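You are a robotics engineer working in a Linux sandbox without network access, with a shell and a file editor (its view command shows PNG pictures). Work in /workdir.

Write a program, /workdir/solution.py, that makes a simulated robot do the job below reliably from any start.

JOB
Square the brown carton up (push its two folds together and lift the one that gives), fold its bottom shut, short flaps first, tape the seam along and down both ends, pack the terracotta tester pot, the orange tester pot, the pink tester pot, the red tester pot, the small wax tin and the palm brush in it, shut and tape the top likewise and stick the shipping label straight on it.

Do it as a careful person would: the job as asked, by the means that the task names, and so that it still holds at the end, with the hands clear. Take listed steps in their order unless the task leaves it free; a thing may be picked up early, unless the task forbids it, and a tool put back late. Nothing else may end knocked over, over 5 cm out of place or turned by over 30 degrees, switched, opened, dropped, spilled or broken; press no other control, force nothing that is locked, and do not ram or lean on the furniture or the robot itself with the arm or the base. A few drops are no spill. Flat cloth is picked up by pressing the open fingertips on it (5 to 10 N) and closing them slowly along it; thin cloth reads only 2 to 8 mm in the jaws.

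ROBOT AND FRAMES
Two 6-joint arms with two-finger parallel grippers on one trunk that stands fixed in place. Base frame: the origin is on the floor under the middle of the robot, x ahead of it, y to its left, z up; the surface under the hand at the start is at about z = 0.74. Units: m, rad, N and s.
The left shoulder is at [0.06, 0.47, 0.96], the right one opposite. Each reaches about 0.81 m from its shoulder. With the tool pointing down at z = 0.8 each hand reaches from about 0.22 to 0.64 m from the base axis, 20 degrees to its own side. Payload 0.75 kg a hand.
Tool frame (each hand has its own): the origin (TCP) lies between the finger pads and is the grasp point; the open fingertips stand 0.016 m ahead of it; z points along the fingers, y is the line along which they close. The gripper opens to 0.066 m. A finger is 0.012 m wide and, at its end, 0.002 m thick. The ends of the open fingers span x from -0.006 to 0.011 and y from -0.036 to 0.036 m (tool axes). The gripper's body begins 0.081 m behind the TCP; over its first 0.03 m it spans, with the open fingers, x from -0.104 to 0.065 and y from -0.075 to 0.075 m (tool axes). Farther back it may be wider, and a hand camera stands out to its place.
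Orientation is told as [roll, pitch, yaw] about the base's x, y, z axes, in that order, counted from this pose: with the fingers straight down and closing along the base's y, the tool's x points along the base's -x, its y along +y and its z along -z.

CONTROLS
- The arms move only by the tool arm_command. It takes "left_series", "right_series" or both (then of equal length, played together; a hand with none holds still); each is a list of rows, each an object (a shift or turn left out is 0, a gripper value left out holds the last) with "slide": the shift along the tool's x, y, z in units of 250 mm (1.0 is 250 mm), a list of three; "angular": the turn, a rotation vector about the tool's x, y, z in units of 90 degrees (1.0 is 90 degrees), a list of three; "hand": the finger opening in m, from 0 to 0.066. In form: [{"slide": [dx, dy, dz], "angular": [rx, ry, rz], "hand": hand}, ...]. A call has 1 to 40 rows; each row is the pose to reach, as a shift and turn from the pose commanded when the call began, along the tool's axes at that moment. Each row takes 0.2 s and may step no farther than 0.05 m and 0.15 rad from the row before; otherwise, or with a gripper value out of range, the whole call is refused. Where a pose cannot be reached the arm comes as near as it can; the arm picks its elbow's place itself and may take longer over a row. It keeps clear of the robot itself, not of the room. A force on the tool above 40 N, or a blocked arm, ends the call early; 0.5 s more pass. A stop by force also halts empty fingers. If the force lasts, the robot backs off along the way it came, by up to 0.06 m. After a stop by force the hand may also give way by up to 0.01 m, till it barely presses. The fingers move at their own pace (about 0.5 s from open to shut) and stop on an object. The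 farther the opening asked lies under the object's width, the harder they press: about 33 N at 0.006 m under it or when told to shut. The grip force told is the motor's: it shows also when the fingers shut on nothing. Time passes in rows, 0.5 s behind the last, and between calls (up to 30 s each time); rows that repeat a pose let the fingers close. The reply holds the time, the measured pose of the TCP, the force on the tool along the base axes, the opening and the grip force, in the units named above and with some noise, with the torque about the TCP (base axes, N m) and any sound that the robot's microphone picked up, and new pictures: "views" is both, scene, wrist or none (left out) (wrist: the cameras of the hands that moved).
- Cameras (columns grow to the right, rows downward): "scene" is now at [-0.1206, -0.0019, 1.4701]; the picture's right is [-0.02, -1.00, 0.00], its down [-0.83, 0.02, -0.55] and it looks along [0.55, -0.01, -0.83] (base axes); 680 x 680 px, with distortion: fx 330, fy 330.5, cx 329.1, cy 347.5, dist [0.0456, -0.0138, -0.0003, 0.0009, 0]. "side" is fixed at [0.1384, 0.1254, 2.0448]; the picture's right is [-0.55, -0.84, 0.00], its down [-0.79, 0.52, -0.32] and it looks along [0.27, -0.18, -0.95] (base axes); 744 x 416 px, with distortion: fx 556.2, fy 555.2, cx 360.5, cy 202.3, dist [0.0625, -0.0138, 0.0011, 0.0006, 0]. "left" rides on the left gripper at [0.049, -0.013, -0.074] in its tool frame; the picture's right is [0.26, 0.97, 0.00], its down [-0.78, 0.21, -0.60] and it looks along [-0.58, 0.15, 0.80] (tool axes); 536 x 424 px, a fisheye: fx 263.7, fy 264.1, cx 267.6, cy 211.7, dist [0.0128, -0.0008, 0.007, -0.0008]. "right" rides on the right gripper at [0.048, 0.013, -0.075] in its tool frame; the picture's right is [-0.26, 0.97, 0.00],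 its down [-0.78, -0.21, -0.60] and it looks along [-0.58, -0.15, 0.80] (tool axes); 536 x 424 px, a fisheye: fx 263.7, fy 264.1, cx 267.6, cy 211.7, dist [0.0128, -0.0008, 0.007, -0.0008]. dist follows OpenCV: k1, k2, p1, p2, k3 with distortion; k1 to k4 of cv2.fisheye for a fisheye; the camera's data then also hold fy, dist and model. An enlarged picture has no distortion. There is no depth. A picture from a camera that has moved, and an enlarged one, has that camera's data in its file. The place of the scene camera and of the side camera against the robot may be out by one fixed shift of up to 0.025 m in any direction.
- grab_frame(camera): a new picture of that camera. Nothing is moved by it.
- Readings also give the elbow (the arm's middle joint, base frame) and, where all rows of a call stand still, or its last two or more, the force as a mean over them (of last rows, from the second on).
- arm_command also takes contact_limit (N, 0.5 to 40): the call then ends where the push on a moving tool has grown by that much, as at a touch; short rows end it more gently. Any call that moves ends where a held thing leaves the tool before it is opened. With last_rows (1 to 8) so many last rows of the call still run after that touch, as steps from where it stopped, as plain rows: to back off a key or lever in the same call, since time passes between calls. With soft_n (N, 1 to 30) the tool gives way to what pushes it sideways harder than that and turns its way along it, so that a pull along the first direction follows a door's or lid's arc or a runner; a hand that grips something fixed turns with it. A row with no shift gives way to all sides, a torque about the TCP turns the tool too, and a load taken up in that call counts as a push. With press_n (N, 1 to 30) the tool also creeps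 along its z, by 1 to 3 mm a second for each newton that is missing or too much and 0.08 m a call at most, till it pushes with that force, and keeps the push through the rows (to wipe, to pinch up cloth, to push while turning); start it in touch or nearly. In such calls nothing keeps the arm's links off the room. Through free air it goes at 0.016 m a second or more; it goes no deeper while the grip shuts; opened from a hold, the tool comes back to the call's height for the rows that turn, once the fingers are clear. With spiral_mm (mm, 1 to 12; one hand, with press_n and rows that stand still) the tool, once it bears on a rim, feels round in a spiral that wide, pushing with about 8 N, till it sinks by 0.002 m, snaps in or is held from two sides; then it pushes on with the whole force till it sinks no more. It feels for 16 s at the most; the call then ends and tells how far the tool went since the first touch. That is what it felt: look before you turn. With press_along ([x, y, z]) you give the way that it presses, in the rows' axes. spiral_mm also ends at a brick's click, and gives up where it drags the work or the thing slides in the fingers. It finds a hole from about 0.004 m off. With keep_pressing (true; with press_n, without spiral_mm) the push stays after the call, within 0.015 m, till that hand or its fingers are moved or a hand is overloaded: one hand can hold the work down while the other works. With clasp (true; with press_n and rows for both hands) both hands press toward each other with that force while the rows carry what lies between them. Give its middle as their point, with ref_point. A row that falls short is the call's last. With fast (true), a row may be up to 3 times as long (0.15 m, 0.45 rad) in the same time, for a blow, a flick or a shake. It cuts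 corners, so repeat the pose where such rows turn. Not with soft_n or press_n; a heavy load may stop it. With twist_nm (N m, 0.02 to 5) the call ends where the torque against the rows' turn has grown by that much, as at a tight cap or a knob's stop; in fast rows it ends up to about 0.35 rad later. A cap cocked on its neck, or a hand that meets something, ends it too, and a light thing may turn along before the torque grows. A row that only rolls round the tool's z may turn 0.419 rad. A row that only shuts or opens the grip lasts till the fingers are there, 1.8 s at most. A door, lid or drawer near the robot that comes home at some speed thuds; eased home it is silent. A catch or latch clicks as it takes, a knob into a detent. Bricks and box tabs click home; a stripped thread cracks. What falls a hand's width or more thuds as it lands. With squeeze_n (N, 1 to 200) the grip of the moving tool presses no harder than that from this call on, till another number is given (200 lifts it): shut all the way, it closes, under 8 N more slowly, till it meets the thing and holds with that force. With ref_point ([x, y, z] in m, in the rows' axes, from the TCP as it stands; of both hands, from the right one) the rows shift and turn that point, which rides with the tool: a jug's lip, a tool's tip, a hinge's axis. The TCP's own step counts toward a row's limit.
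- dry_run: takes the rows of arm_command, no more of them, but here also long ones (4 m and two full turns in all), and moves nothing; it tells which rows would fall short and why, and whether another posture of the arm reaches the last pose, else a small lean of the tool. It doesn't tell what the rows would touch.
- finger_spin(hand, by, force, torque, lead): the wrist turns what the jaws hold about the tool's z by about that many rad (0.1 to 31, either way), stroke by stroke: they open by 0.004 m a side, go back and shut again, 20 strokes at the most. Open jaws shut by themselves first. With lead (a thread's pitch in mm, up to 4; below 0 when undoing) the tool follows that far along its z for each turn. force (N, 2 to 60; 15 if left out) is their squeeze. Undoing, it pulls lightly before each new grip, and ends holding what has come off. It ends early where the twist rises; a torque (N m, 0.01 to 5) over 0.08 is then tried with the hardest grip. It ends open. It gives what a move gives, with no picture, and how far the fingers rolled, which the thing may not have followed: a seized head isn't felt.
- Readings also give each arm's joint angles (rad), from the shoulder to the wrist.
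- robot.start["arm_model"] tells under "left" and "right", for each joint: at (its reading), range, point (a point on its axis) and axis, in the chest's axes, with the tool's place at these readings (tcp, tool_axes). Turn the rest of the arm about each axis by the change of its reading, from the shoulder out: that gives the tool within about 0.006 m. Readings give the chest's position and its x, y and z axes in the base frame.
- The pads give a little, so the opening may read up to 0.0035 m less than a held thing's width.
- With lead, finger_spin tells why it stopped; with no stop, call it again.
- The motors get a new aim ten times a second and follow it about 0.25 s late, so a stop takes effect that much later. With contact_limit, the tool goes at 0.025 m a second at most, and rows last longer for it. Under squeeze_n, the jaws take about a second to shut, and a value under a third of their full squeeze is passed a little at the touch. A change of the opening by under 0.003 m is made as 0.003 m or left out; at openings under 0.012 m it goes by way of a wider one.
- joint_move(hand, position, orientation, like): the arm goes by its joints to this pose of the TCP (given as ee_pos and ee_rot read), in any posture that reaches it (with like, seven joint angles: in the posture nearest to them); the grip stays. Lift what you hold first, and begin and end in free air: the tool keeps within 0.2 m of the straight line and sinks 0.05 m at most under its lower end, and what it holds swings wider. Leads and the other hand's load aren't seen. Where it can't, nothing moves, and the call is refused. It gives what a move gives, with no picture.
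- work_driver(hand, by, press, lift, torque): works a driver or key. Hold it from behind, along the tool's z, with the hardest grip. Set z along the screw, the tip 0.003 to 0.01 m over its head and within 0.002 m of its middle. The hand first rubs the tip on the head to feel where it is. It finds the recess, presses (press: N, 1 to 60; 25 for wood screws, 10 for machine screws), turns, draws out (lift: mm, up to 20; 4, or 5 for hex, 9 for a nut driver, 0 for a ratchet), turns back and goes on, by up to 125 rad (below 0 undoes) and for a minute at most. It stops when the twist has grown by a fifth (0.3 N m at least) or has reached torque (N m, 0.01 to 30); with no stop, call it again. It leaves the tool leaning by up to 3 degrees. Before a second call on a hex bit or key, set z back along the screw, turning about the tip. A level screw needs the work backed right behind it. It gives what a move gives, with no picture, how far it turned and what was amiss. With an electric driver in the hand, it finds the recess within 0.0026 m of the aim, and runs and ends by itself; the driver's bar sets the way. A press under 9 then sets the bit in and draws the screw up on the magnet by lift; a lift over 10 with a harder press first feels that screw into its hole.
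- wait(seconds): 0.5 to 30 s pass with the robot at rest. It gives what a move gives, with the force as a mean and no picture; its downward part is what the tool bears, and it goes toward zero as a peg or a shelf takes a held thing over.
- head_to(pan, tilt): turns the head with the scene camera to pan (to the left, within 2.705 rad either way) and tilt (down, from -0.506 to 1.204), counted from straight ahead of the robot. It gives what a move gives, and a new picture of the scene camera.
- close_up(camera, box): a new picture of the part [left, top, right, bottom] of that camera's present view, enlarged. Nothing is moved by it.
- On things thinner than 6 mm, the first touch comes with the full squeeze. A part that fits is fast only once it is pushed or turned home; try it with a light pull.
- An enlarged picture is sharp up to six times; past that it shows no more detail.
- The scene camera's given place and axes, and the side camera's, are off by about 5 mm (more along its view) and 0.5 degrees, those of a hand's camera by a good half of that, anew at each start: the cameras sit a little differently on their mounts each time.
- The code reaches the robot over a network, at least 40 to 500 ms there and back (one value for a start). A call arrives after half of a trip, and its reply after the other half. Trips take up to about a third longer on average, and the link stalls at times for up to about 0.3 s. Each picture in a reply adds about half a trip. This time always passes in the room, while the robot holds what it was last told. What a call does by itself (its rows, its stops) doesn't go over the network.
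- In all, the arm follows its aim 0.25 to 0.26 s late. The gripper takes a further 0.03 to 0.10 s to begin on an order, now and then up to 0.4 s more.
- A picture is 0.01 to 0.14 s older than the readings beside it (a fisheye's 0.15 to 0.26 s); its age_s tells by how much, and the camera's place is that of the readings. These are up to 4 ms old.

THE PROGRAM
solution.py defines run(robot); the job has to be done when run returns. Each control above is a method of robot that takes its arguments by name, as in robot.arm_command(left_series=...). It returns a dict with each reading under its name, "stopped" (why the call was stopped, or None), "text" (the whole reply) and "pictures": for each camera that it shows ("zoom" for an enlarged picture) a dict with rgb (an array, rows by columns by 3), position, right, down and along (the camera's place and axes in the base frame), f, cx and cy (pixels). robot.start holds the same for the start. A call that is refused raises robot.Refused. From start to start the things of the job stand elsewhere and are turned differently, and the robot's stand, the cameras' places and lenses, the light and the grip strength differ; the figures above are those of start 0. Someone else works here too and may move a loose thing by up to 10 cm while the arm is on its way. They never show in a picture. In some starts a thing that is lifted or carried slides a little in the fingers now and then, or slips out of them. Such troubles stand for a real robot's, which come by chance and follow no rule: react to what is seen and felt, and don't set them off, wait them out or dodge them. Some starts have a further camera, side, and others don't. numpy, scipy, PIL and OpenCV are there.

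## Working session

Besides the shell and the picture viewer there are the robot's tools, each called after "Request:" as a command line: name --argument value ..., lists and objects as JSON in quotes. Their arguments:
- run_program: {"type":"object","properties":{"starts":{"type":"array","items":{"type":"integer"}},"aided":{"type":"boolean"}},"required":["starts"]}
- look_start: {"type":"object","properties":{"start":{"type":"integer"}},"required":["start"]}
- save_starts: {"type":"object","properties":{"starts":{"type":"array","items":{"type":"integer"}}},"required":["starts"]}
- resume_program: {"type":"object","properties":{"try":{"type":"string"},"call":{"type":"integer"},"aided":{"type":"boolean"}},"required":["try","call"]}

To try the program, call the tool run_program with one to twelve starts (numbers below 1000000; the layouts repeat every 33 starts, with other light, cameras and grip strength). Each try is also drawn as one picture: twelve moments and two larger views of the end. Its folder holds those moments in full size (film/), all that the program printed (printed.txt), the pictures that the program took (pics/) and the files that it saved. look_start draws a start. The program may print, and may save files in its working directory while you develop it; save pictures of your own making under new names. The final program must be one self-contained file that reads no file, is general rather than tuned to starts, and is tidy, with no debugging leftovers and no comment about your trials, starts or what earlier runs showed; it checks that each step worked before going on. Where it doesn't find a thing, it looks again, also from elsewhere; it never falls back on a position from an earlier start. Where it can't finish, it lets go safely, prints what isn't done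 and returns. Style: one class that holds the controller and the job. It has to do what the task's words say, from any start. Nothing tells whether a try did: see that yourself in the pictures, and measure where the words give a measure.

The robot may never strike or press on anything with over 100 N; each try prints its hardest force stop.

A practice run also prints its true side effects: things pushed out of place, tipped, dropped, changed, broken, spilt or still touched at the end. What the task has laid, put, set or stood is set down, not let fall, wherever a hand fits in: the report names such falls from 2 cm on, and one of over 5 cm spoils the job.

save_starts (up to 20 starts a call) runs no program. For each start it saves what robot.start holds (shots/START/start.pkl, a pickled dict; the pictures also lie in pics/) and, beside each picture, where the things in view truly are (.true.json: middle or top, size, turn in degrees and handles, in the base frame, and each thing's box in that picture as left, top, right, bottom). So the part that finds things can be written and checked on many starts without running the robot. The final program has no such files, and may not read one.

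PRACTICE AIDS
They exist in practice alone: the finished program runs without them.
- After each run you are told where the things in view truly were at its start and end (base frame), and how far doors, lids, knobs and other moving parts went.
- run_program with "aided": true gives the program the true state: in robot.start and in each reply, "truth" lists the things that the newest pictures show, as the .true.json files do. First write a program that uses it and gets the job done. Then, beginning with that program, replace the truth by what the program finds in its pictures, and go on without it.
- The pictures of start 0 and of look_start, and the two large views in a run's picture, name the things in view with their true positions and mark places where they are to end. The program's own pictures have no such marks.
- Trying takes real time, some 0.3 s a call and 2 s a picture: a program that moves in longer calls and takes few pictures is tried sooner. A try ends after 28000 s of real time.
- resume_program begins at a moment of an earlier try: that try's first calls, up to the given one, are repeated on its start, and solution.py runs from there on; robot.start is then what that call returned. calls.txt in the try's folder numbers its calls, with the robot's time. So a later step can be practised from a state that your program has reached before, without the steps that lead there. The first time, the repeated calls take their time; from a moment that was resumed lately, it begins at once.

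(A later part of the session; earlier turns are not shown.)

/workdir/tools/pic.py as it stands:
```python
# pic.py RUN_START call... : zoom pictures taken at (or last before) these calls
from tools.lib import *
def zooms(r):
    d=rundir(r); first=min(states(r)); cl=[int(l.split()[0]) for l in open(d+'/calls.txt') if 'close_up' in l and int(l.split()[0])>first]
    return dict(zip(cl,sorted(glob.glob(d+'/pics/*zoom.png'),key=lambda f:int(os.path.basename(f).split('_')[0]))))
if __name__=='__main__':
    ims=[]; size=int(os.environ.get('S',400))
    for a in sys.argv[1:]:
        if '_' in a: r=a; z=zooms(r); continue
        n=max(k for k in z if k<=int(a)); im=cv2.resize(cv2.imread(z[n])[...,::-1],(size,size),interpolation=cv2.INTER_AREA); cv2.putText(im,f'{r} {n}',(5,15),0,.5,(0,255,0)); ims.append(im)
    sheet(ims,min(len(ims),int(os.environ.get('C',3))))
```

```bash
cd /workdir; echo 14; tail -22 runs/148_start14/log.txt | cut -c1-170; echo 36; grep -v "^  @" runs/148_start36/log.txt | tail -32 | cut -c1-170; echo 46; grep -v "^  @" runs/148_start46/log.txt | head -60 | cut -c1-190
```

```text
14
#219 t=453 real=456 > fold_short_flaps
#226 t=472 real=474 > fold_long_flaps
#236 t=493 real=504 > hold_seam
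  #244 box [ 0.393 -0.181  0.922] -60.2 q 93/8 skew 3.1 (90, 90) 0 False err -1 0 0 0.4 n4
  @244 brown carton [0.321, -0.22, 0.871] y-61.0 t90 | Bb=90 Bw=92 Fb=90 Lb=90 Lt=0 Lw=88 Rb=90
  #245 box [ 0.393 -0.181  0.922] -59.8 q 93/9 skew 4.0 (90, 90) 0 False err -1 -1 0 0.8 n4
  @245 brown carton [0.321, -0.22, 0.871] y-61.0 t90 | Bb=90 Bw=92 Fb=90 Lb=90 Lt=0 Lw=88 Rb=90
#245 t=514 real=536 > take_gun
  #248 gun [ 0.437 -0.543  3.584] 
  #253 confirm [-3 -1] q 0.69 err [-1 -4]
#258 t=536 real=573 > start_strip
  hold q 0.80 44.3 [-5  3  1]
  #263 [162  37   6] true [163  35   7] ax [-7 -4] lean 52 rot [ 1 -2  0] F [10  7 -6] box 1 o21.6
#278 t=578 real=648 > finish_strip
#288 !! finish_strip: the right hand can't reach [0.24  0.085 1.011]
#288 t=604 real=684 > let_go left
#292 t=614 real=696 > let_go right
#292 !! let_go: the right hand can't reach [0.24  0.085 1.026]
#292 t=614 real=696 > let_go left
#296 t=617 real=699 > let_go right
#296 !! let_go: the right hand can't reach [0.24  0.085 1.026]
end #296 t=617 real=699
36
  #156 flat [  0.461  -0.214 -79.321] err -2 1 0.8
#156 t=302 real=311 > turn_flat 6.321
  #164 flat [  0.462  -0.207 -69.57 ] err -2 0 0.5
#164 t=316 real=322 > open_carton 0.009
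  #169 flat [  0.462  -0.206 -69.567] err -2 1 0.5
#175 !! open_carton: the folds didn't give
#175 t=346 real=354 > let_go left
#179 t=355 real=361 > let_go right
  #184 flat [  0.466  -0.214 -69.036] err -3 0 0.5
  seeks  90 90 90 90 82 89
  #192 things red[385,131]e[-5,-1] ter[310,42]e[-4,-1] ora[288,151]e[-4,-1] wax[492,120]e[-5,-1] pal[613,-67]e[-6,1] pin[296,-390]e[-1,1]
  #193 flat [  0.466  -0.214 -69.107] err -3 0 0.5
#193 t=363 real=380 > drag_flat [-0.011  0.007  0.   ]
  #200 flat [  0.453  -0.202 -68.839] err -3 0 0.7
#200 t=385 real=394 > turn_flat -4.161
  #208 flat [  0.454  -0.201 -70.38 ] err -2 1 1.0
#208 t=403 real=408 > open_carton 0.01
  #213 flat [  0.455  -0.2   -70.422] err -2 1 1.0
  #229 box [ 0.463 -0.227  0.823] -70.9 q 89/0 skew -3.7 (0, 0) 0 True err -2 -4 0 0.5 n3
  #230 box [ 0.463 -0.227  0.823] -70.9 q 89/0 skew -3.6 (0, 0) 0 True err -2 -4 0 0.5 n3
#230 t=482 real=493 > stand_up
  #246 box [ 0.397 -0.19   0.922] -56.0 q 76/29 79/28 41/31 skew 1.1 (0, 0) 0 False err 3 0 0 3.3 n2
  q  75/29 78/28 63/27 28/0 26/32
#251 t=519 real=536 > let_go left
#255 t=527 real=539 > let_go right
  q  75/29 79/29 61/26 28/0 27/28
#264 t=530 real=548 > let_go left
#268 t=537 real=552 > let_go right
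  q  75/29 78/28 61/27 28/0 25/29
#277 t=541 real=561 > let_go left
#281 t=547 real=564 > let_go right
end #285 t=551 real=567
46
  #8 flat [   0.457   -0.307 -102.86 ] err 20 -5 -0.2
  #50 flat [   0.457   -0.307 -102.847] err 20 -5 -0.2
  #53 gun [ 0.454 -0.673 -8.828] err 0 -2 0.2
  #56 label [ 0.637  0.05  -8.835] err 1 -4 -1.8
  #57 flat [   0.437   -0.304 -102.934] err 0 -2 -0.3
  seeks  88 82 85 84 84 75
  #65 things red[546,-54]e[1,-3] ter[392,23]e[1,-4] pin[409,104]e[1,-4] ora[323,28]e[2,-3] wax[549,113]e[2,-4] pal[421,-48]e[0,-3]
#67 t=124 real=172 > pick left red pot 0.035
  #72 confirm [2 0] q 0.84 err [ 3 -3]
  #86 lowered to -2 at [330 110]
#92 t=196 real=217 > pick right palm brush 0.035
  #97 confirm [ 0 -1] q 0.77 err [ 0 -4]
  #112 lowered to -9 at [ 350 -530]
#118 t=244 real=269 > pick right terracotta pot 0.035
  #123 confirm [0 0] q 0.83 err [ 1 -4]
  #138 lowered to -3 at [ 610 -510]
#144 t=292 real=313 > pick right orange pot 0.035
  #149 confirm [ 1 -1] q 0.80 err [ 2 -4]
  #163 lowered to -1 at [ 450 -550]
  #168 flat [   0.437   -0.304 -102.937] err 0 -2 -0.3
#168 t=338 real=354 > drag_flat [-0.011  0.044  0.   ]
  #175 flat [   0.428   -0.263 -104.297] err 1 -3 0.2
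#175 t=356 real=370 > turn_flat 16.0
  #183 flat [  0.417  -0.261 -96.938] err -2 -2 -0.6
#183 t=380 real=388 > turn_flat 16.0
#192 t=404 real=410 > let_go left
#196 t=410 real=413 > let_go right
#202 t=415 real=420 > let_go left
#206 t=421 real=424 > let_go right
#212 t=426 real=430 > let_go left
#216 t=432 real=434 > let_go right
#222 t=437 real=439 > let_go left
#226 t=444 real=443 > let_go right
#232 t=448 real=448 > let_go left
#236 t=454 real=452 > let_go right
#242 t=459 real=457 > let_go left
#246 t=465 real=460 > let_go right
#252 t=470 real=465 > let_go left
#256 t=476 real=468 > let_go right
#262 t=481 real=475 > let_go left
#266 t=487 real=479 > let_go right
end #270 t=492 real=482
```

```bash
cd /workdir && S=460 C=3 ./py tools/pic.py 148_36 244 247 248 148_46 183 191 192; sed -n '187,197p' src/25_fit.py; sed -n '1,171p' src/20_see.py | grep -n "def seen_colours\|def classify\|def top_view\|def tones\|^COLOURS" ; grep -n "^COLOURS" -A16 src/*.py
```

```text
def find_flat(view, hidden):
    """The flat carton's middle and the heading from its low fold to its raised one; None if it isn't in view."""
    middle = vec(0.5, -0.2, TABLE + 0.01)
    score, place = search(top_view(view, middle, 1.2, 0.005, hidden), flat_parts, [vec(*middle[:2], yaw) for yaw in range(-180, 0, 5)])
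    place, quality = fit([top_view(view, level_of(place, middle[2]), 0.52, 0.0013, hidden)], flat_parts, place, (0.02, 0.02, 8))
    axes, along, across = turn(Z, place[2]), np.arange(-0.05, 0.0501, 0.001), np.r_[-0.12:-0.06:0.005, 0.06:0.12:0.005]
    strips = level_of(place, TABLE + FLAT_TOP) + along[:, None, None] * axes[:, 0] + across[None, :, None] * axes[:, 1]
    light = np.nan_to_num(sample(smooth(view), project(view, strips))).sum(axis=-1).mean(axis=1)
    slots = cv2.blur(light[None], (25, 1))[0] - cv2.blur(light[None], (5, 1))[0]
    place[2] += 180 * (slots[along > 0.02].max() > slots[along < -0.02].max())
    return place if quality > 0.6 else None
src/10_geom.py:55:COLOURS = {"card": ((0.2, 1.9), (0.105, 0.6), (-0.04, 0.04)), "tape": ((0.2, 1.9), (0.28, 0.7), (-0.04, 0.04)),
src/10_geom.py-56-           "red": ((0.2, 1.9), (0.28, 0.9), (-0.4, -0.11)), "paint": ((0.2, 1.9), (0.18, 0.9), (-0.4, -0.035)),
src/10_geom.py-57-           "black": ((0, 0.53), (-0.2, 0.2), (-0.1, 0.1)), "paper": ((1.45, 9), (-0.08, 0.1), (-0.04, 0.04)),
src/10_geom.py-58-           "lid": ((0.3, 0.9), (0.04, 0.15), (-0.01, 0.02)), "wood": ((0.4, 1.9), (0.09, 0.3), (0.007, 0.04)),
src/10_geom.py-59-           "dark": ((0, 0.82), (-0.2, 0.06), (-0.04, 0.04)), "table": ((0.5, 1.5), (-0.06, 0.07), (-0.025, 0.025))}
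src/10_geom.py-60-PAINTS = {"terracotta pot": (0.38, -0.08), "orange pot": (0.49, -0.06), "pink pot": (0.27, -0.25), "red pot": (0.45, -0.21)}
src/10_geom.py-61-
src/10_geom.py-62-# The things to pack: width, height, width and level of the grip, and the rings (radius, from, to, colour) that they are made of.
src/10_geom.py-63-POT = Thing(0.045, 0.052, (0.045, 0.043), [(0.021, 0, 0.006, "paint"), (0.021, 0.006, 0.035, "any"), (0.021, 0.035, 0.04, "paint"),
src/10_geom.py-64-                                           (0.0225, 0.04, 0.052, "black"), (0.0162, 0.052, 0.052, "paint")])
src/10_geom.py-65-THINGS = {**dict.fromkeys(PAINTS, POT),
src/10_geom.py-66-          "wax tin": Thing(0.054, 0.028, (0.054, 0.02), [(0.027, 0, 0.028, "any"), (0.0235, 0.028, 0.028, "lid")]),
src/10_geom.py-67-          "palm brush": Thing(0.04, 0.062, (0.03, 0.036), [(0.02, 0.004, 0.02, "wood"), (0.0145, 0.027, 0.036, "any"),
src/10_geom.py-68-                                                           (0.0165, 0.04, 0.06, "wood")])}
src/10_geom.py-69-LABEL, LABEL_LEVEL, LABEL_ACROSS = np.array([0.114, 0.076]), 0.815, -0.037
src/10_geom.py-70-FEEDER = ((-0.03, 0.085), (-0.058, 0.058), (-0.075, -0.001))
src/10_geom.py-71-
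```

View /workdir/tmp/m.png

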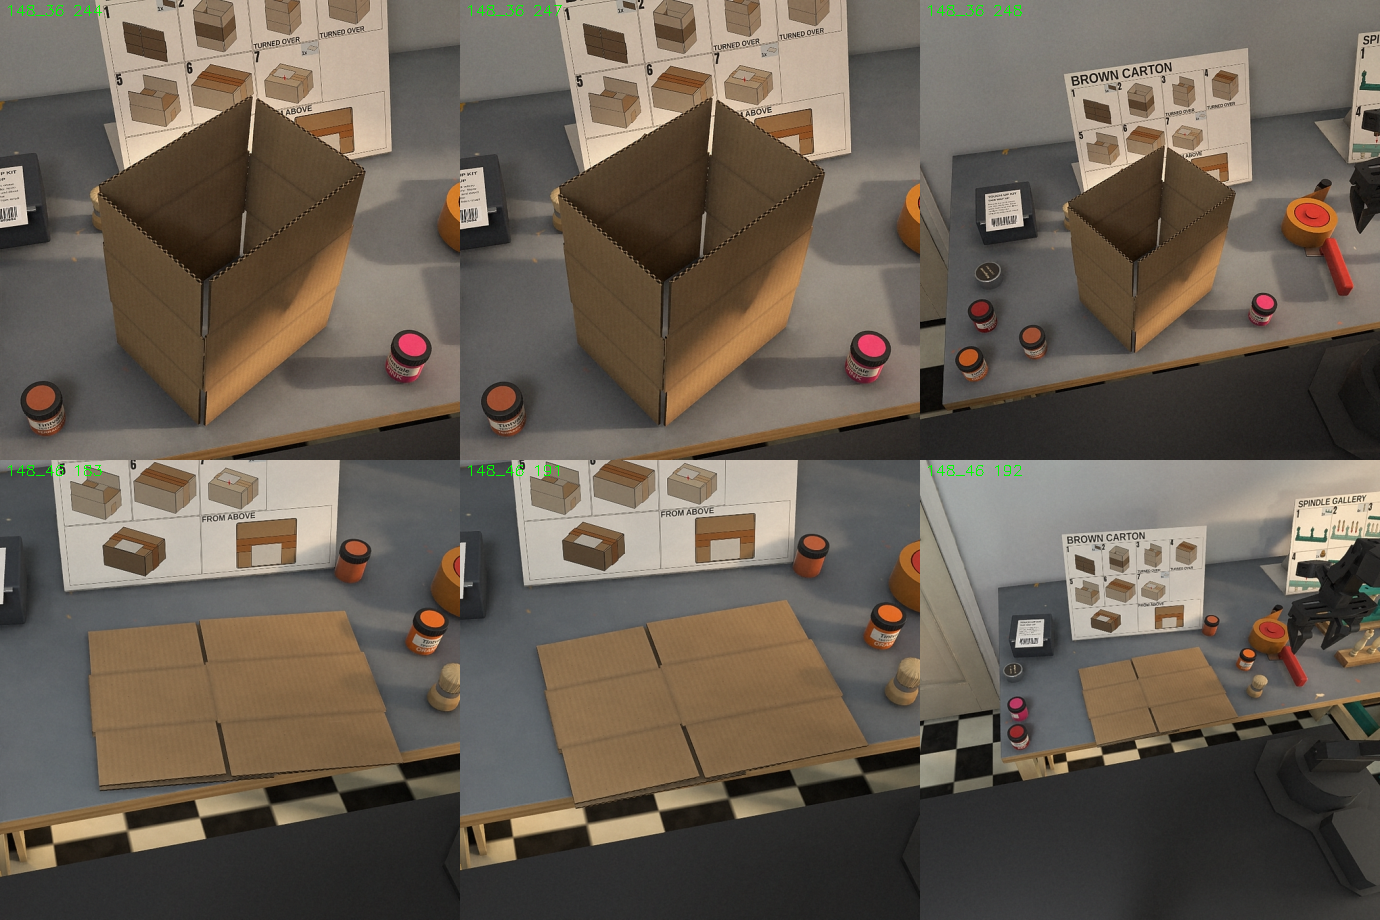

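```bash
cd /workdir && wc -l src/*.py && cat src/25_fit.py
```

```text
   339 src/10_geom.py
   171 src/20_see.py
   197 src/25_fit.py
   222 src/30_ctrl.py
   222 src/40_look.py
   125 src/45_carry.py
   185 src/50_square.py
    66 src/55_flaps.py
   201 src/60_tape.py
    82 src/65_pack.py
   160 src/70_job.py
  1970 total


# ---------------------------------------------------------------------- fitting models to pictures
# A model is a list of convex parts (points, colour); later parts cover earlier ones.

def cylinder(radius, low, high, middle=(0.0, 0.0)):
    return np.array([(middle[0] + radius * cos(a), middle[1] + radius * sin(a), z) for a in range(0, 360, 15) for z in (low, high)])


def cuboid(*spans):
    return np.array(list(itertools.product(*spans)))


def placed(parts, p, R):
    return [(p + points @ R.T, colour) for points, colour in parts]


def flat_parts(place):
    half, rim = (LENGTH + WIDTH) / 2, HEIGHT / 2 + FLAP
    layers = [cuboid((-half, -0.03), (-rim, rim), (0, 2 * CARD)), cuboid((-0.03, half), (-rim, rim), (CARD, FLAT_TOP))]
    return placed([(points, "card") for points in layers], level_of(place, TABLE), turn(Z, place[2]))


def carton_parts(skew, upper, lower):
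    """Walls that lean by skew, and the flaps (near, right, far, left) at both ends, turned inward by their angles."""
    corners = [vec(along * (LENGTH / 2 + CARD) + across * WIDTH / 2 * sin(skew), across * (WIDTH / 2 * cos(skew) + CARD), 0)
               for along, across in ((-1, -1), (1, -1), (1, 1), (-1, 1))]
    parts = []
    for a, b, *angles in zip(corners, corners[1:] + corners[:1], upper, lower):
        way = unit(b - a)
        inward = np.cross(Z, way)
        parts.append(np.array([corner + up * HEIGHT / 2 * Z for corner in (a, b) for up in (-1, 1)]))
        for up, angle in zip((1, -1), angles):
            out, under = up * Z * cos(angle) + inward * sin(angle), inward * cos(angle) - up * Z * sin(angle)
            parts.append(np.array([corner + up * HEIGHT / 2 * Z + CARD / 2 * (inward + side * under) + reach * out
                                   for corner in (a + 0.005 * way, b - 0.005 * way) for reach in (0, FLAP) for side in (-1, 1)]))
    return [(points, "card") for points in parts]


def thing_parts(name, place, eye):
    """A thing that stands at a place (x, y), or lies there with its top toward a heading (x, y, heading)."""
    thing = THINGS[name]
    parts = [(cylinder(*shape), colour) for *shape, colour in thing.rings]
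    if len(place) == 2:
        return placed(parts, level_of(place, TABLE), np.eye(3))
    foot = level_of(place, TABLE + thing.width / 2) - thing.height / 2 * heading(place[2])
    return placed(parts if (eye - foot) @ heading(place[2]) > 0 else parts[::-1], foot, turn(Z, place[2]) @ turn(Y, 90))


def gun_parts(roller, G):
    run = np.array([(x, y, z) for x, y in ((-0.057, 0.082), (-0.011, -0.005)) for z in (-0.024, 0.024)])
    return placed([(cuboid((-0.294, -0.169), (0.0245, 0.0445), (-0.016, 0.016)), "red"),
                   (np.r_[cylinder(ROLLER, -0.026, 0.026), cuboid((-0.0145,), (0.0245,), (-0.026, 0.026))], "any"), (run, "tape"),
                   (cylinder(ROLLER, -0.024, 0.024), "tape"), (cylinder(ROLLER, 0.026, 0.026), "black"),
                   (cylinder(0.054, -0.024, 0.024, GUN_ROLL), "tape"), (cylinder(0.038, 0.024, 0.024, GUN_ROLL), "red")], roller, G)


def label_parts(middle, yaw):
    return placed([(cuboid(*(np.outer(LABEL, (-0.5, 0.5))), (0,)), "paper")], middle, turn(Z, yaw))


def feeder_parts(place):
    middle = level_of(place, LABEL_LEVEL)
    return placed([(cuboid(*FEEDER), "dark")], middle, turn(Z, place[2])) + label_parts(middle, place[2])


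def gun_pose(place):
    """The roller's middle and the axes of the gun that lies with the middle of its grip and its heading as given."""
    G = turn(Z, place[2])
    return level_of(place, GUN_LEVEL) - G @ (GUN_GRIP * (1, 1, 0)), G


def arm_parts(hand, q, opening):
    """The hand and the links of an arm, a little larger than they are."""
    p, R, joints, _ = arm_chain(hand, q)
    parts = [cuboid(*(np.array(part) + (-0.006, 0.006))) for part in HAND_PARTS + HAND_STRUTS]
    parts += [np.r_[cuboid((-0.005, 0.014), side * (opening / 2 + vec(-0.004, 0.008)), (0.021,)),
                    cuboid((-0.033, 0.033), side * (opening / 2 + vec(-0.004, 0.032)), (-0.05, -0.085))] for side in (-1, 1)]
    ball = cuboid(*[(-0.042, 0.042)] * 3)
    links = [(np.r_[a + ball, b + ball], "any") for a, b in zip(joints[1:3], joints[2:4])]
    return placed([(points, "any") for points in parts], p, R) + links


def top_view(view, middle, size, step, hidden=()):
    """What a camera in the view's place would see straight down: where each colour shows, a half where that is unknown."""
    grid = level_grid(middle[0] - size / 2, middle[0] + size / 2, middle[1] - size / 2, middle[1] + size / 2, middle[2], step)
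    corner = (view["p"] - grid[0, 0]) / step
    top = {"p": view["p"], "R": np.stack([Y, X, -Z], axis=1), "f": corner[2], "cx": corner[1], "cy": corner[0], "grid": grid, "step": step,
           "view": view}
    tone = (sample(smooth(view), project(view, grid)) + 1) / view["table"]
    known = top["known"] = np.isfinite(tone[..., 0]) & ((grid - view["p"]) @ view["R"][:, 2] > 0)
    for mask in painted(top, hidden).values():
        known &= mask == 0
    tone = np.nan_to_num(tone, nan=1.0)
    total = tone.sum(axis=-1)
    light, warm, green = total / 3, (tone[..., 0] - tone[..., 2]) / total, (1.5 * tone[..., 1]) / total - 0.5
    bare = light[known & (np.abs(warm) < 0.05) & (light > 0.5) & (light < 1.5)]
    top["tones"] = np.stack([light / (np.percentile(bare, 70) if len(bare) > known.size / 20 else 1.0), warm, green], axis=-1)
    top["seen"] = {colour: np.where(known, cv2.inRange(top["tones"], *np.array(ranges, float).T) / 255, 0.5).astype(np.float32)
                   for colour, ranges in COLOURS.items()}
    return top


def painted(top, parts):
    """For each colour of a model, the mask of where it shows in a top view."""
    colours = sorted({colour for _, colour in parts})
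    labels = np.zeros(top["known"].shape, np.uint8)
    for points, colour in parts:
        below = np.c_[points[:, :2], np.minimum(points[:, 2], top["p"][2] - 0.01)]
        outline = cv2.convexHull(np.clip(16 * project(top, below), -3e5, 3e5).astype(np.int32))
        cv2.fillConvexPoly(labels, outline, colours.index(colour) + 1, shift=4)
    return {colour: (labels == k + 1).astype(np.float32) for k, colour in enumerate(colours)}


def widened(top, mask):
    return cv2.dilate(mask, np.ones((2 * int(0.012 / top["step"]) + 1,) * 2))


def weighted(top, parts, known=1.0):
    """For each telling colour of a model, weights that set where it should show against a band round that."""
    masks = painted(top, parts)
    telling, weights = 1 - masks.pop("any", 0), {}
    area = max(sum(np.sum(mask * known) for mask in masks.values()), sum(mask.sum() for mask in masks.values()) / 3, 1)
    for colour, mask in masks.items():
        inside, band = known * mask, known * (telling * widened(top, mask) - mask)
        weights[colour] = (inside - band * inside.sum() / (band.sum() + 1)) / area
    return weights


def agreement(top, parts):
    """How well the visible part of a model agrees with a top view: 1 at best, 0 where nothing stands out."""
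    return sum(np.sum(top["seen"][colour] * weight) for colour, weight in weighted(top, parts, top["known"]).items())


def unevenness(top, points):
    """How much the lightness varies among those of the points that show: little on a wall, much in an opening."""
    light = sample(np.where(top["known"], top["tones"][..., 0], np.nan).astype(np.float32), project(top, points))
    return 1 - np.divide(*np.nanpercentile(light, (10, 90))) if np.isfinite(light).any() else 0.0


def shape_doubt(top, shape, middle, R):
    """What the shading of a long wall and of the upper end says against a shape of the box; its outline doesn't tell."""
    wall = level_grid(-0.09, 0.09, -0.04, 0.04, WIDTH / 2 * (1 if shape.lying else -1), 0.008)[..., [0, 2, 1]]
    end = level_grid(-0.09, 0.09, -0.065, 0.065, HEIGHT / 2 + FLAP * (shape.upper == UNFOLDED), 0.008)
    wall, end = (unevenness(top, middle + points @ R.T) for points in (wall, end))
    return max(wall - 0.15, 0) + max({UNFOLDED: 0.35 - end, SHUT: end - 0.15}.get(shape.upper, 0), 0)


def search(top, model, guesses, on_table=False):
    """Shifts each guess (x and y first) to where it agrees best with a top view; gives the best score and its guess."""
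    def spread(colour, weight):
        return cv2.filter2D(top["seen"][colour], -1, weight, anchor=anchor[::-1].tolist(), borderType=cv2.BORDER_REPLICATE)

    found = []
    for guess in guesses:
        anchor = np.round((guess[:2] - top["grid"][0, 0, :2]) / top["step"]).astype(int)
        score = sum(spread(*entry) for entry in weighted(top, model(guess)).items())
        if on_table:
            shape = sum(painted(top, model(guess)).values())
            band = widened(top, shape) - shape
            score *= np.minimum(spread("table", band / band.sum()) / 0.6, 1)
        found.append((score.max(), np.r_[top["grid"].reshape(-1, 3)[score.argmax(), :2], guess[2:]]))
    return max(found, key=lambda entry: entry[0])


def fit(tops, model, guess, spread, blurs=(8, 6, 4, 4, 3, 2, 2)):
    """Refines a model's parameters on top views, from coarse to fine; spread is how far each may be off."""
    colours = sorted({colour for _, colour in model(guess)} & set(COLOURS))

    def flatten(pictures, blur):
        return np.concatenate([cv2.GaussianBlur(cv2.resize(picture[colour] * top["known"], None, fx=1 / blur, fy=1 / blur,
                                                           interpolation=cv2.INTER_AREA), (0, 0), 0.8).ravel()
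                               for top, picture in zip(tops, pictures) for colour in colours])

    def drawn(x, blur):
        parts = model(guess + x * spread)
        return flatten([painted(top, parts) for top in tops], blur)

    x, spread = np.zeros(len(guess)), np.array(spread)
    for blur in blurs:
        slopes = np.array([drawn(x + d, blur) - drawn(x - d, blur) for d in 0.1 * np.eye(len(x))]) / 0.2
        miss = drawn(x, blur) - flatten([top["seen"] for top in tops], blur)
        x -= np.linalg.solve(slopes @ slopes.T + np.eye(len(x)), slopes @ miss + x)
    return guess + x * spread, np.mean([agreement(top, model(guess + x * spread)) for top in tops])


def find_flat(view, hidden):
    """The flat carton's middle and the heading from its low fold to its raised one; None if it isn't in view."""
    middle = vec(0.5, -0.2, TABLE + 0.01)
    score, place = search(top_view(view, middle, 1.2, 0.005, hidden), flat_parts, [vec(*middle[:2], yaw) for yaw in range(-180, 0, 5)])
    place, quality = fit([top_view(view, level_of(place, middle[2]), 0.52, 0.0013, hidden)], flat_parts, place, (0.02, 0.02, 8))
    axes, along, across = turn(Z, place[2]), np.arange(-0.05, 0.0501, 0.001), np.r_[-0.12:-0.06:0.005, 0.06:0.12:0.005]
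    strips = level_of(place, TABLE + FLAT_TOP) + along[:, None, None] * axes[:, 0] + across[None, :, None] * axes[:, 1]
    light = np.nan_to_num(sample(smooth(view), project(view, strips))).sum(axis=-1).mean(axis=1)
    slots = cv2.blur(light[None], (25, 1))[0] - cv2.blur(light[None], (5, 1))[0]
    place[2] += 180 * (slots[along > 0.02].max() > slots[along < -0.02].max())
    return place if quality > 0.6 else None
```

```bash
cd /workdir && cat src/10_geom.py && cat tools/pic.py && cat tmp/q.py
```

```text
"""Makes up a flat carton, tapes it, packs it and labels it with two arms."""
import collections
import contextlib
import itertools

import cv2
import numpy as np
from scipy.ndimage import maximum_filter1d
from scipy.optimize import least_squares
from scipy.spatial.transform import Rotation

X, Y, Z = np.eye(3)
HANDS = ("left", "right")
CAMERAS = HANDS + ("scene",)
TOOL_DOWN = np.diag([-1.0, 1.0, -1.0])
Row = collections.namedtuple("Row", "sent aim opening push way joints")
Errors = collections.namedtuple("Errors", "seat joints base")
Shape = collections.namedtuple("Shape", "upper lower lying", defaults=[False])
Found = collections.namedtuple("Found", "shape quality doubt rim axis skew parts")
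Thing = collections.namedtuple("Thing", "width height grip rings")

# The arm: shoulder places, link lengths, joint ranges and joint stiffness (N m / rad).
SHOULDER = {"left": np.array([0.06, 0.47, 0.96]), "right": np.array([0.06, -0.47, 0.96])}
UPPER_ARM = np.array([0.0595, 0.0, 0.3])
FOREARM, WRIST_TO_TCP = 0.3, 0.1998
JOINT_RANGE = np.array([[-3.054, 3.054], [-1.815, 1.221], [0.2, 3.106],
                        [-3.054, 3.054], [-1.832, 2.199], [-3.054, 3.054]])
JOINT_STIFFNESS = np.array([60.0, 265.0, 227.0, 10.4, 37.0, 10.4])
TIP = np.array([0.0045, 0.0, 0.016])
OPEN = 0.066
JOINT_SIGN = {"left": np.array([-1, 1, 1, -1, 1, -1]), "right": np.ones(6)}
FINGER_END = np.array([[0.0149, 0.043, -0.009], [0.009, 0.035, 0.016], [0.009, 0.0328, 0.016],
                       [-0.0002, 0.0328, 0.016], [-0.0051, 0.033, -0.009]])
HAND_PARTS = [((-0.022, 0.022), (-0.075, 0.075), (-0.106, -0.081)), ((-0.113, -0.06), (-0.021, 0.021), (-0.145, -0.1)),
              ((0.034, 0.065), (-0.027, 0.027), (-0.098, -0.068)), ((-0.03, 0.03), (-0.03, 0.03), (-0.23, -0.106))]
HAND_STRUTS = [((-0.07, -0.02), (-0.015, 0.015), (-0.17, -0.12)), ((-0.025, 0.025), (-0.055, 0.055), (-0.15, -0.1))]
HAND_CAMERA = np.array([0.049, 0.0, -0.074])
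PARKED = {"left": (np.array([0.3, 0.42, 1.0]), TOOL_DOWN), "right": (np.array([0.28, -0.52, 1.0]), TOOL_DOWN)}
HEAD_PAN, HEAD_TILT = -0.2, 0.9
LOOKOUTS = [("right", (0.56, -0.15)), ("left", (0.45, 0.08)), ("right", (0.5, -0.55)), ("left", (0.56, 0.2))]

# The table and the carton.
TABLE = 0.74
LENGTH, WIDTH, HEIGHT, FLAP, CARD, SLOT = 0.22, 0.16, 0.102, 0.08, 0.0034, 0.0074
FLAT_TOP, SHORT_HINGE, LONG_HINGE = 0.0122, 0.1117, 0.0817
CLASP, SHOVE = 6, 0.11

# A shape of the box: the angles of its upper long and short flaps, that of the lower flaps, and whether it lies on its side.
UNFOLDED, SHORT_SPRUNG, ALL_SPRUNG, SHUT = (0, 0), (0, 50), (50, 60), (90, 90)

# Where the box is worked on, and where it is laid on its side to be turned over: x, y and the heading of its length.
WORK, ON_SIDE = np.array([[0.395, -0.19, -59.0], [0.46, -0.14, -73.0]])

# Colours, as ranges of lightness, warmth and greenness against the bare table.
COLOURS = {"card": ((0.2, 1.9), (0.105, 0.6), (-0.04, 0.04)), "tape": ((0.2, 1.9), (0.28, 0.7), (-0.04, 0.04)),
           "red": ((0.2, 1.9), (0.28, 0.9), (-0.4, -0.11)), "paint": ((0.2, 1.9), (0.18, 0.9), (-0.4, -0.035)),
           "black": ((0, 0.53), (-0.2, 0.2), (-0.1, 0.1)), "paper": ((1.45, 9), (-0.08, 0.1), (-0.04, 0.04)),
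           "lid": ((0.3, 0.9), (0.04, 0.15), (-0.01, 0.02)), "wood": ((0.4, 1.9), (0.09, 0.3), (0.007, 0.04)),
           "dark": ((0, 0.82), (-0.2, 0.06), (-0.04, 0.04)), "table": ((0.5, 1.5), (-0.06, 0.07), (-0.025, 0.025))}
PAINTS = {"terracotta pot": (0.38, -0.08), "orange pot": (0.49, -0.06), "pink pot": (0.27, -0.25), "red pot": (0.45, -0.21)}

# The things to pack: width, height, width and level of the grip, and the rings (radius, from, to, colour) that they are made of.
POT = Thing(0.045, 0.052, (0.045, 0.043), [(0.021, 0, 0.006, "paint"), (0.021, 0.006, 0.035, "any"), (0.021, 0.035, 0.04, "paint"),
                                           (0.0225, 0.04, 0.052, "black"), (0.0162, 0.052, 0.052, "paint")])
THINGS = {**dict.fromkeys(PAINTS, POT),
          "wax tin": Thing(0.054, 0.028, (0.054, 0.02), [(0.027, 0, 0.028, "any"), (0.0235, 0.028, 0.028, "lid")]),
          "palm brush": Thing(0.04, 0.062, (0.03, 0.036), [(0.02, 0.004, 0.02, "wood"), (0.0145, 0.027, 0.036, "any"),
                                                           (0.0165, 0.04, 0.06, "wood")])}
LABEL, LABEL_LEVEL, LABEL_ACROSS = np.array([0.114, 0.076]), 0.815, -0.037
FEEDER = ((-0.03, 0.085), (-0.058, 0.058), (-0.075, -0.001))

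# The things' places in the box: along, across, and the way that the hand leans.
PLACES = [(0, 0.04, 90), (-0.003, -0.04, -103), (0.06, 0.037, 48), (0.06, -0.037, -48), (-0.06, 0.037, 132), (-0.06, -0.037, -132)]
PACKING_TILT, PAD, FLOOR = 30, np.array([0.0045, 0.0, 0.008]), 0.0075

# The tape gun, in its own axes: from the middle of its roller, x toward its nose, z up as it lies.
GUN_LEVEL, ROLLER = 0.768, 0.012
GUN_ROLL, GUN_GRIP = np.array([[-0.106, 0.06, 0.0], [-0.181, 0.0345, -0.017]])
GUN_HELD = np.array([34.0, 0.003, -0.0035, -0.004])
TAPE_DOWN, ON_END, ON_TOP = 0.05, LENGTH / 2 + CARD + ROLLER, CARD / 2 + ROLLER


def vec(*values):
    return np.array(values, float)


def unit(v):
    return np.asarray(v, float) / np.linalg.norm(v)


def sin(degrees):
    return np.sin(np.radians(degrees))


def cos(degrees):
    return np.cos(np.radians(degrees))


def turn(axis, degrees):
    return Rotation.from_rotvec(unit(axis) * np.radians(degrees)).as_matrix()


def rotvec(R):
    return Rotation.from_matrix(R).as_rotvec()


def between(start, end, t):
    """The pose that lies a share t of the way from one pose to another."""
    return start[0] + t * (end[0] - start[0]), start[1] @ Rotation.from_rotvec(t * rotvec(start[1].T @ end[1])).as_matrix()


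def steps_between(start, end, length, angle):
    return max(np.linalg.norm(end[0] - start[0]) / length, np.linalg.norm(rotvec(start[1].T @ end[1])) / angle)


def heading(degrees):
    return vec(np.cos(np.radians(degrees)), np.sin(np.radians(degrees)), 0.0)


def bearing(v):
    return np.degrees(np.arctan2(v[1], v[0]))


def wrap(degrees, period=360.0):
    return (degrees + period / 2) % period - period / 2


def frame(z, y):
    """Tool axes with the fingers along z that close as nearly as possible along y."""
    z = unit(z)
    y = unit(np.asarray(y, float) - z * (z @ y))
    return np.stack([np.cross(y, z), y, z], axis=1)


def slant(toward, degrees):
    """The direction that leans from straight down toward a level direction."""
    return np.sin(np.radians(degrees)) * unit(toward) - np.cos(np.radians(degrees)) * Z


def leaning(toward, tilt, roll=0.0):
    """Tool axes that lean by tilt toward a bearing; unrolled, the hand's camera is on the lower side."""
    return frame(slant(heading(toward), tilt), heading(toward + 90)) @ turn(Z, roll)


def tipped(point, R, opening=None, push=None):
    """A waypoint that puts the middle between the fingertips at a point."""
    return point - R @ TIP, R, opening, push


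def reaching(hand, point, tilt, opening=None, push=None, roll=0.0):
    """A waypoint for the fingertips with the hand leaning in its arm's plane, so that the forearm need not roll."""
    return tipped(point, leaning(bearing(point - SHOULDER[hand]), tilt, roll), opening, push)


def looking(point, toward, tilt, distance):
    """A waypoint from which the hand's camera sees a point past the fingertips, along a slanting line."""
    R = leaning(toward, tilt - 15)
    return point - distance * slant(heading(toward), tilt) - R @ HAND_CAMERA, R


def hand_points(p, R, opening):
    """Points on the outside of a hand."""
    points = [point for part in HAND_PARTS for point in itertools.product(*(np.linspace(*span, 4) for span in part))]
    points += [(x, side * (opening / 2 + 0.003 + 0.022 * t), 0.016 - 0.071 * t)
               for t in np.linspace(0, 1, 8) for x in (-0.028 * t, 0.0045, 0.009 + 0.019 * t) for side in (-1, 1)]
    return p + np.array(points) @ R.T


def level_of(place, z):
    return vec(place[0], place[1], z)


def block(middle, top, radius=0.0, half=(0.0, 0.0), axis=X):
    """Something that stands on the table: a rectangle that is widened by a radius."""
    return np.asarray(middle[:2], float), np.array([axis[:2], np.cross(Z, axis)[:2]]), np.array(half), radius, top


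def outline(ground):
    """Points on the table round a block's rectangle."""
    middle, axes, half = ground[:3]
    own = [pair for t in np.linspace(-1, 1, 17) for side in (-1, 1) for pair in ((t, side), (side, t))]
    return np.c_[middle + own * half @ axes, np.full(len(own), TABLE)]


def beside(points, ground):
    """The level distances of points from a block."""
    middle, axes, half, radius = ground[:4]
    beyond = np.abs((points[:, :2] - middle) @ axes.T) - half
    return np.linalg.norm(np.maximum(beyond, 0), axis=1) + np.minimum(beyond.max(axis=1), 0) - radius


def clearance(points, blocks):
    """The least distance of points from blocks."""
    least = 1.0
    for ground in blocks:
        aside, above = beside(points, ground), points[:, 2] - ground[4]
        least = min(least, np.where((aside > 0) & (above > 0), np.hypot(aside, above), np.maximum(aside, above)).min())
    return least


def lift_over(p, R, blocks):
    """By how much a hand, with room for a thing in it, has to rise to pass over blocks."""
    points = np.r_[hand_points(p, R, OPEN), p + cylinder(0.03, -0.055, 0)]
    return max([0] + [np.max(ground[4] + 0.012 - points[beside(points, ground) < 0.02, 2], initial=0) for ground in blocks])


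def fold_holds(place, level=0.009):
    """Waypoints on the flat carton's middle line: for the left fingertips, the right hand's outer one, and that at the rising fold."""
    along = heading(place[2])
    fold = level_of(place, TABLE) - (LENGTH + WIDTH) / 2 * along

    def left(d, z, tilt=20, push=None):
        return tipped(fold + d * along + z * Z, leaning(place[2], tilt), 0.04, push)

    def right(d, z, push=None, tilt=25):
        return tipped(fold + d * along + z * Z + 0.015 * slant(-along, 90 + tilt), leaning(place[2] + 180, tilt, 90), 0.03, push)

    def corner(angle, inward, down=0.0, slid=0.0, **more):
        return right(slid + LENGTH - inward + WIDTH * cos(angle), WIDTH * sin(angle) + level - 0.0056 - down, **more)

    return left, right, corner


def wall_hold(roll, centre, axis, angle=0.0, out=0.0, opening=None, lean=0.0):
    """A waypoint for pinching the upper wall of the lying carton from its near end, with the carton turned up by an angle."""
    R = turn(axis, angle)
    inward, top = R @ np.cross(Z, axis), R @ Z
    spot = centre + top * (WIDTH + CARD) / 2 - inward * (HEIGHT / 2 - 0.01 + out) + axis * out * np.tan(np.radians(lean))
    return tipped(spot, frame(inward * cos(lean) - axis * sin(lean), roll * top), opening)


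def standing_up(centre, along, level, lying=True):
    """Paths that pinch a wall of the open carton (waypoint 3), set it in the work place with its middle at a level (12) and leave it."""
    goal, ahead, angle = level_of(WORK, level), heading(WORK[2]), 0 if lying else -90
    carrying = [(level_of(centre + t * (goal - centre), TABLE + 0.17 if lying else level + 0.015), unit(along + t * (ahead - along)),
                 angle - t * (90 + angle)) for t in np.linspace(0, 1, 7)]
    setting = [(goal + 0.015 * Z, ahead, -90), (goal, ahead, -90), (goal, ahead, -90, 0.05, 0.03, 15), (goal, ahead, -90, 0.11, 0.03, 28)]
    return [[wall_hold(roll, *step) for step in [(centre + 0.1 * lying * Z, along, angle, 0.115, 0.04, lean), (centre, along, angle, 0.11, 0.04, lean),
                                                 (centre, along, angle, 0.04, 0.04, lean / 2), (centre, along, angle)] + carrying + setting]
            for lean in ((0, -10, -20, -30) if lying else (0, 15, 28)) for roll in (1, -1)]


PLATFORM = block((-0.13, 0), 0.85, 0, (0.31, 0.8))
WORK_GROUND = [block(WORK, 1.0, 0.02, (0.115, 0.1), heading(WORK[2])), block(ON_SIDE, 1.0, 0.01, (0.115, 0.09), heading(ON_SIDE[2]))]


def about_y(a):
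    return np.array([[np.cos(a), 0, np.sin(a)], [0, 1, 0], [-np.sin(a), 0, np.cos(a)]])


def about_z(a):
    return np.array([[np.cos(a), -np.sin(a), 0], [np.sin(a), np.cos(a), 0], [0, 0, 1]])


def arm_chain(hand, q):
    """Pose of the TCP, and a point on and the direction of each joint's axis."""
    upper = about_z(q[0]) @ about_y(q[1])
    fore = upper @ about_y(q[2])
    rolled = fore @ about_z(q[3])
    R = rolled @ about_y(q[4]) @ about_z(q[5])
    elbow = SHOULDER[hand] + upper @ UPPER_ARM
    wrist = elbow + FOREARM * fore[:, 2]
    points = np.array([SHOULDER[hand], SHOULDER[hand], elbow, wrist, wrist, wrist])
    axes = np.array([Z, upper[:, 1], upper[:, 1], fore[:, 2], rolled[:, 1], R[:, 2]])
    return wrist + WRIST_TO_TCP * R[:, 2], R, points, axes


def postures(hand, p, R):
    """The joint angles (elbow up, wrist bent either way) for a pose of the TCP; none beyond the reach."""
    w = p - WRIST_TO_TCP * R[:, 2] - SHOULDER[hand]
    upper, lean = np.linalg.norm(UPPER_ARM), np.arctan2(UPPER_ARM[0], UPPER_ARM[2])
    cosine = (w @ w - upper ** 2 - FOREARM ** 2) / (2 * upper * FOREARM)
    if abs(cosine) > 1:
        return []
    bend = np.arccos(cosine)
    waist = np.arctan2(w[1], w[0])
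    rise = np.arctan2(np.hypot(w[0], w[1]), w[2]) - np.arctan2(FOREARM * np.sin(bend), upper + FOREARM * cosine)
    M = (about_z(waist) @ about_y(rise + bend)).T @ R
    return [vec(waist, rise - lean, bend + lean, np.arctan2(way * M[1, 2], way * M[0, 2]),
                way * np.arccos(np.clip(M[2, 2], -1, 1)), np.arctan2(way * M[2, 1], -way * M[2, 0])) for way in (1, -1)]


def arm_joints(hand, p, R, near):
    """The joint angles for a pose that follow on from others without a jump; None beyond the reach."""
    found = [near + wrap(q - near, 2 * np.pi) for q in postures(hand, p, R)]
    return min(found, key=lambda q: np.abs(q - near).sum(), default=None)


def eased_joints(hand, p, R, near):
    """Like arm_joints, but with the wrist nearly straight the tool's axes give a little, so that the forearm rolls slowly."""
    q = arm_joints(hand, p, R, near)
    if q is None or abs(q[3] - near[3]) < 0.05 + 0.5 * abs(q[4]):
        return q
    roll = near[3] + (0.05 + 0.5 * abs(q[4])) * np.sign(q[3] - near[3])

    def miss(others):
        place, axes = arm_chain(hand, np.insert(others, 3, roll))[:2]
        return np.r_[place - p, 0.02 * rotvec(axes.T @ R)]

    return np.insert(least_squares(miss, np.delete(near, 3)).x, 3, roll)


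def joint_margin(q):
    """How far (rad) the joints stay from their ends, and the wrist from the arm's own base; negative beyond them."""
    if q is None:
        return -1.0
    wrist = about_y(q[1]) @ (UPPER_ARM + FOREARM * about_y(q[2])[:, 2])
    return min(np.min(q - JOINT_RANGE[:, 0]), np.min(JOINT_RANGE[:, 1] - q), q[2] - 0.3, 4 * (np.linalg.norm(wrist) - 0.135))


def path_margin(hand, q, path):
    """The least margin of the joints, and of the elbow and the wrist from being straight, along waypoints."""
    least = 1.0
    for start, end in zip(path[:1] + path, path):
        for t in np.linspace(0, 1, int(steps_between(start, end, 0.04, 0.2)) + 2)[1:]:
            q = arm_joints(hand, *between(start, end, t), q)
            if q is None:
                return -1.0
            least = min(least, joint_margin(q), q[2] - 0.52, 0.05 + abs(q[4]) / 2)
    return least


def best_margin(hand, paths):
    return max((path_margin(hand, q, path) for path in paths for q in postures(hand, *path[0][:2])), default=-1.0)


def joint_lag(hand, q, way, force, contact):
    """How far the soft joints rest from their command: sag, a load on the tool, and friction against their way."""
    p, R, points, axes = arm_chain(hand, q)

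    def lever(point, pull=-Z):
        return np.einsum("ij,ij->i", np.cross(point - points, pull), axes)

    tool, wrist, elbow = lever(p), lever(points[3]), lever(points[2])
    g1, g2 = tool[1] + (wrist[1] + elbow[1]) / 2, tool[2] + wrist[2] / 2
    sag = vec(0, 22 * g1 + 0.7, 21 * g2, 85 * tool[3], 15 * tool[4] + 0.7, 0) / 1000
    friction = vec(5, 10.7 * abs(g1) + 3.1, 7 * abs(g2) + 4.7, 2.3, 3.3, 4.7) / 1000
    extra = lever(p + R @ contact, force) / JOINT_STIFFNESS
    return sag + extra - way * friction
# pic.py RUN_START call... : zoom pictures taken at (or last before) these calls
from tools.lib import *
def zooms(r):
    d=rundir(r); first=min(states(r)); cl=[int(l.split()[0]) for l in open(d+'/calls.txt') if 'close_up' in l and int(l.split()[0])>first]
    return dict(zip(cl,sorted(glob.glob(d+'/pics/*zoom.png'),key=lambda f:int(os.path.basename(f).split('_')[0]))))
if __name__=='__main__':
    ims=[]; size=int(os.environ.get('S',400))
    for a in sys.argv[1:]:
        if '_' in a: r=a; z=zooms(r); continue
        n=max(k for k in z if k<=int(a)); im=cv2.resize(cv2.imread(z[n])[...,::-1],(size,size),interpolation=cv2.INTER_AREA); cv2.putText(im,f'{r} {n}',(5,15),0,.5,(0,255,0)); ims.append(im)
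    sheet(ims,min(len(ims),int(os.environ.get('C',3))))
import re
from tools.pic import *
model=lambda x:gun_parts(*gun_pose(x))
for r in ('139_16','139_22','139_0','139_7','139_8','139_11','139_15','139_17','139_18','139_19','139_4','139_14','128_1','128_2','128_3','128_5','128_6','128_9','128_10','128_12','128_13'):
    S=states(r); z=zooms(r); out=[]
    for l in [l for l in open(rundir(r)+'/log.txt') if re.match(r'  #(\d+) gun \[',l)][:2]:
        n=int(re.match(r'  #(\d+)',l)[1]); d=pickle.loads(S[n]); b=CartonJob.__new__(CartonJob); b.__dict__.update(d); b.errors=errs(d)
        b.joints=lambda h:d['q'][h]-b.errors[h].joints; b.opening=lambda h:.066
        for k,y in ((n-2,.08),(n-1,-.5)):
            v=loadview(z[k]); v['camera']='scene'; v['q']=None; set_place(v,b.errors); v['table']=d['tables']['scene']
            top=top_view(v,vec(.5,y,GUN_LEVEL),.7,.002,b.hiding())
            sc,g=search(top,model,[np.r_[.5,y,a] for a in range(-180,180,10)],False)
            out.append('%d'%(100*sc)+('*' if np.abs((g-d['gun'])/(.02,.02,10)).max()<1 else ''))
    print(r,*out,end=' | ')
```

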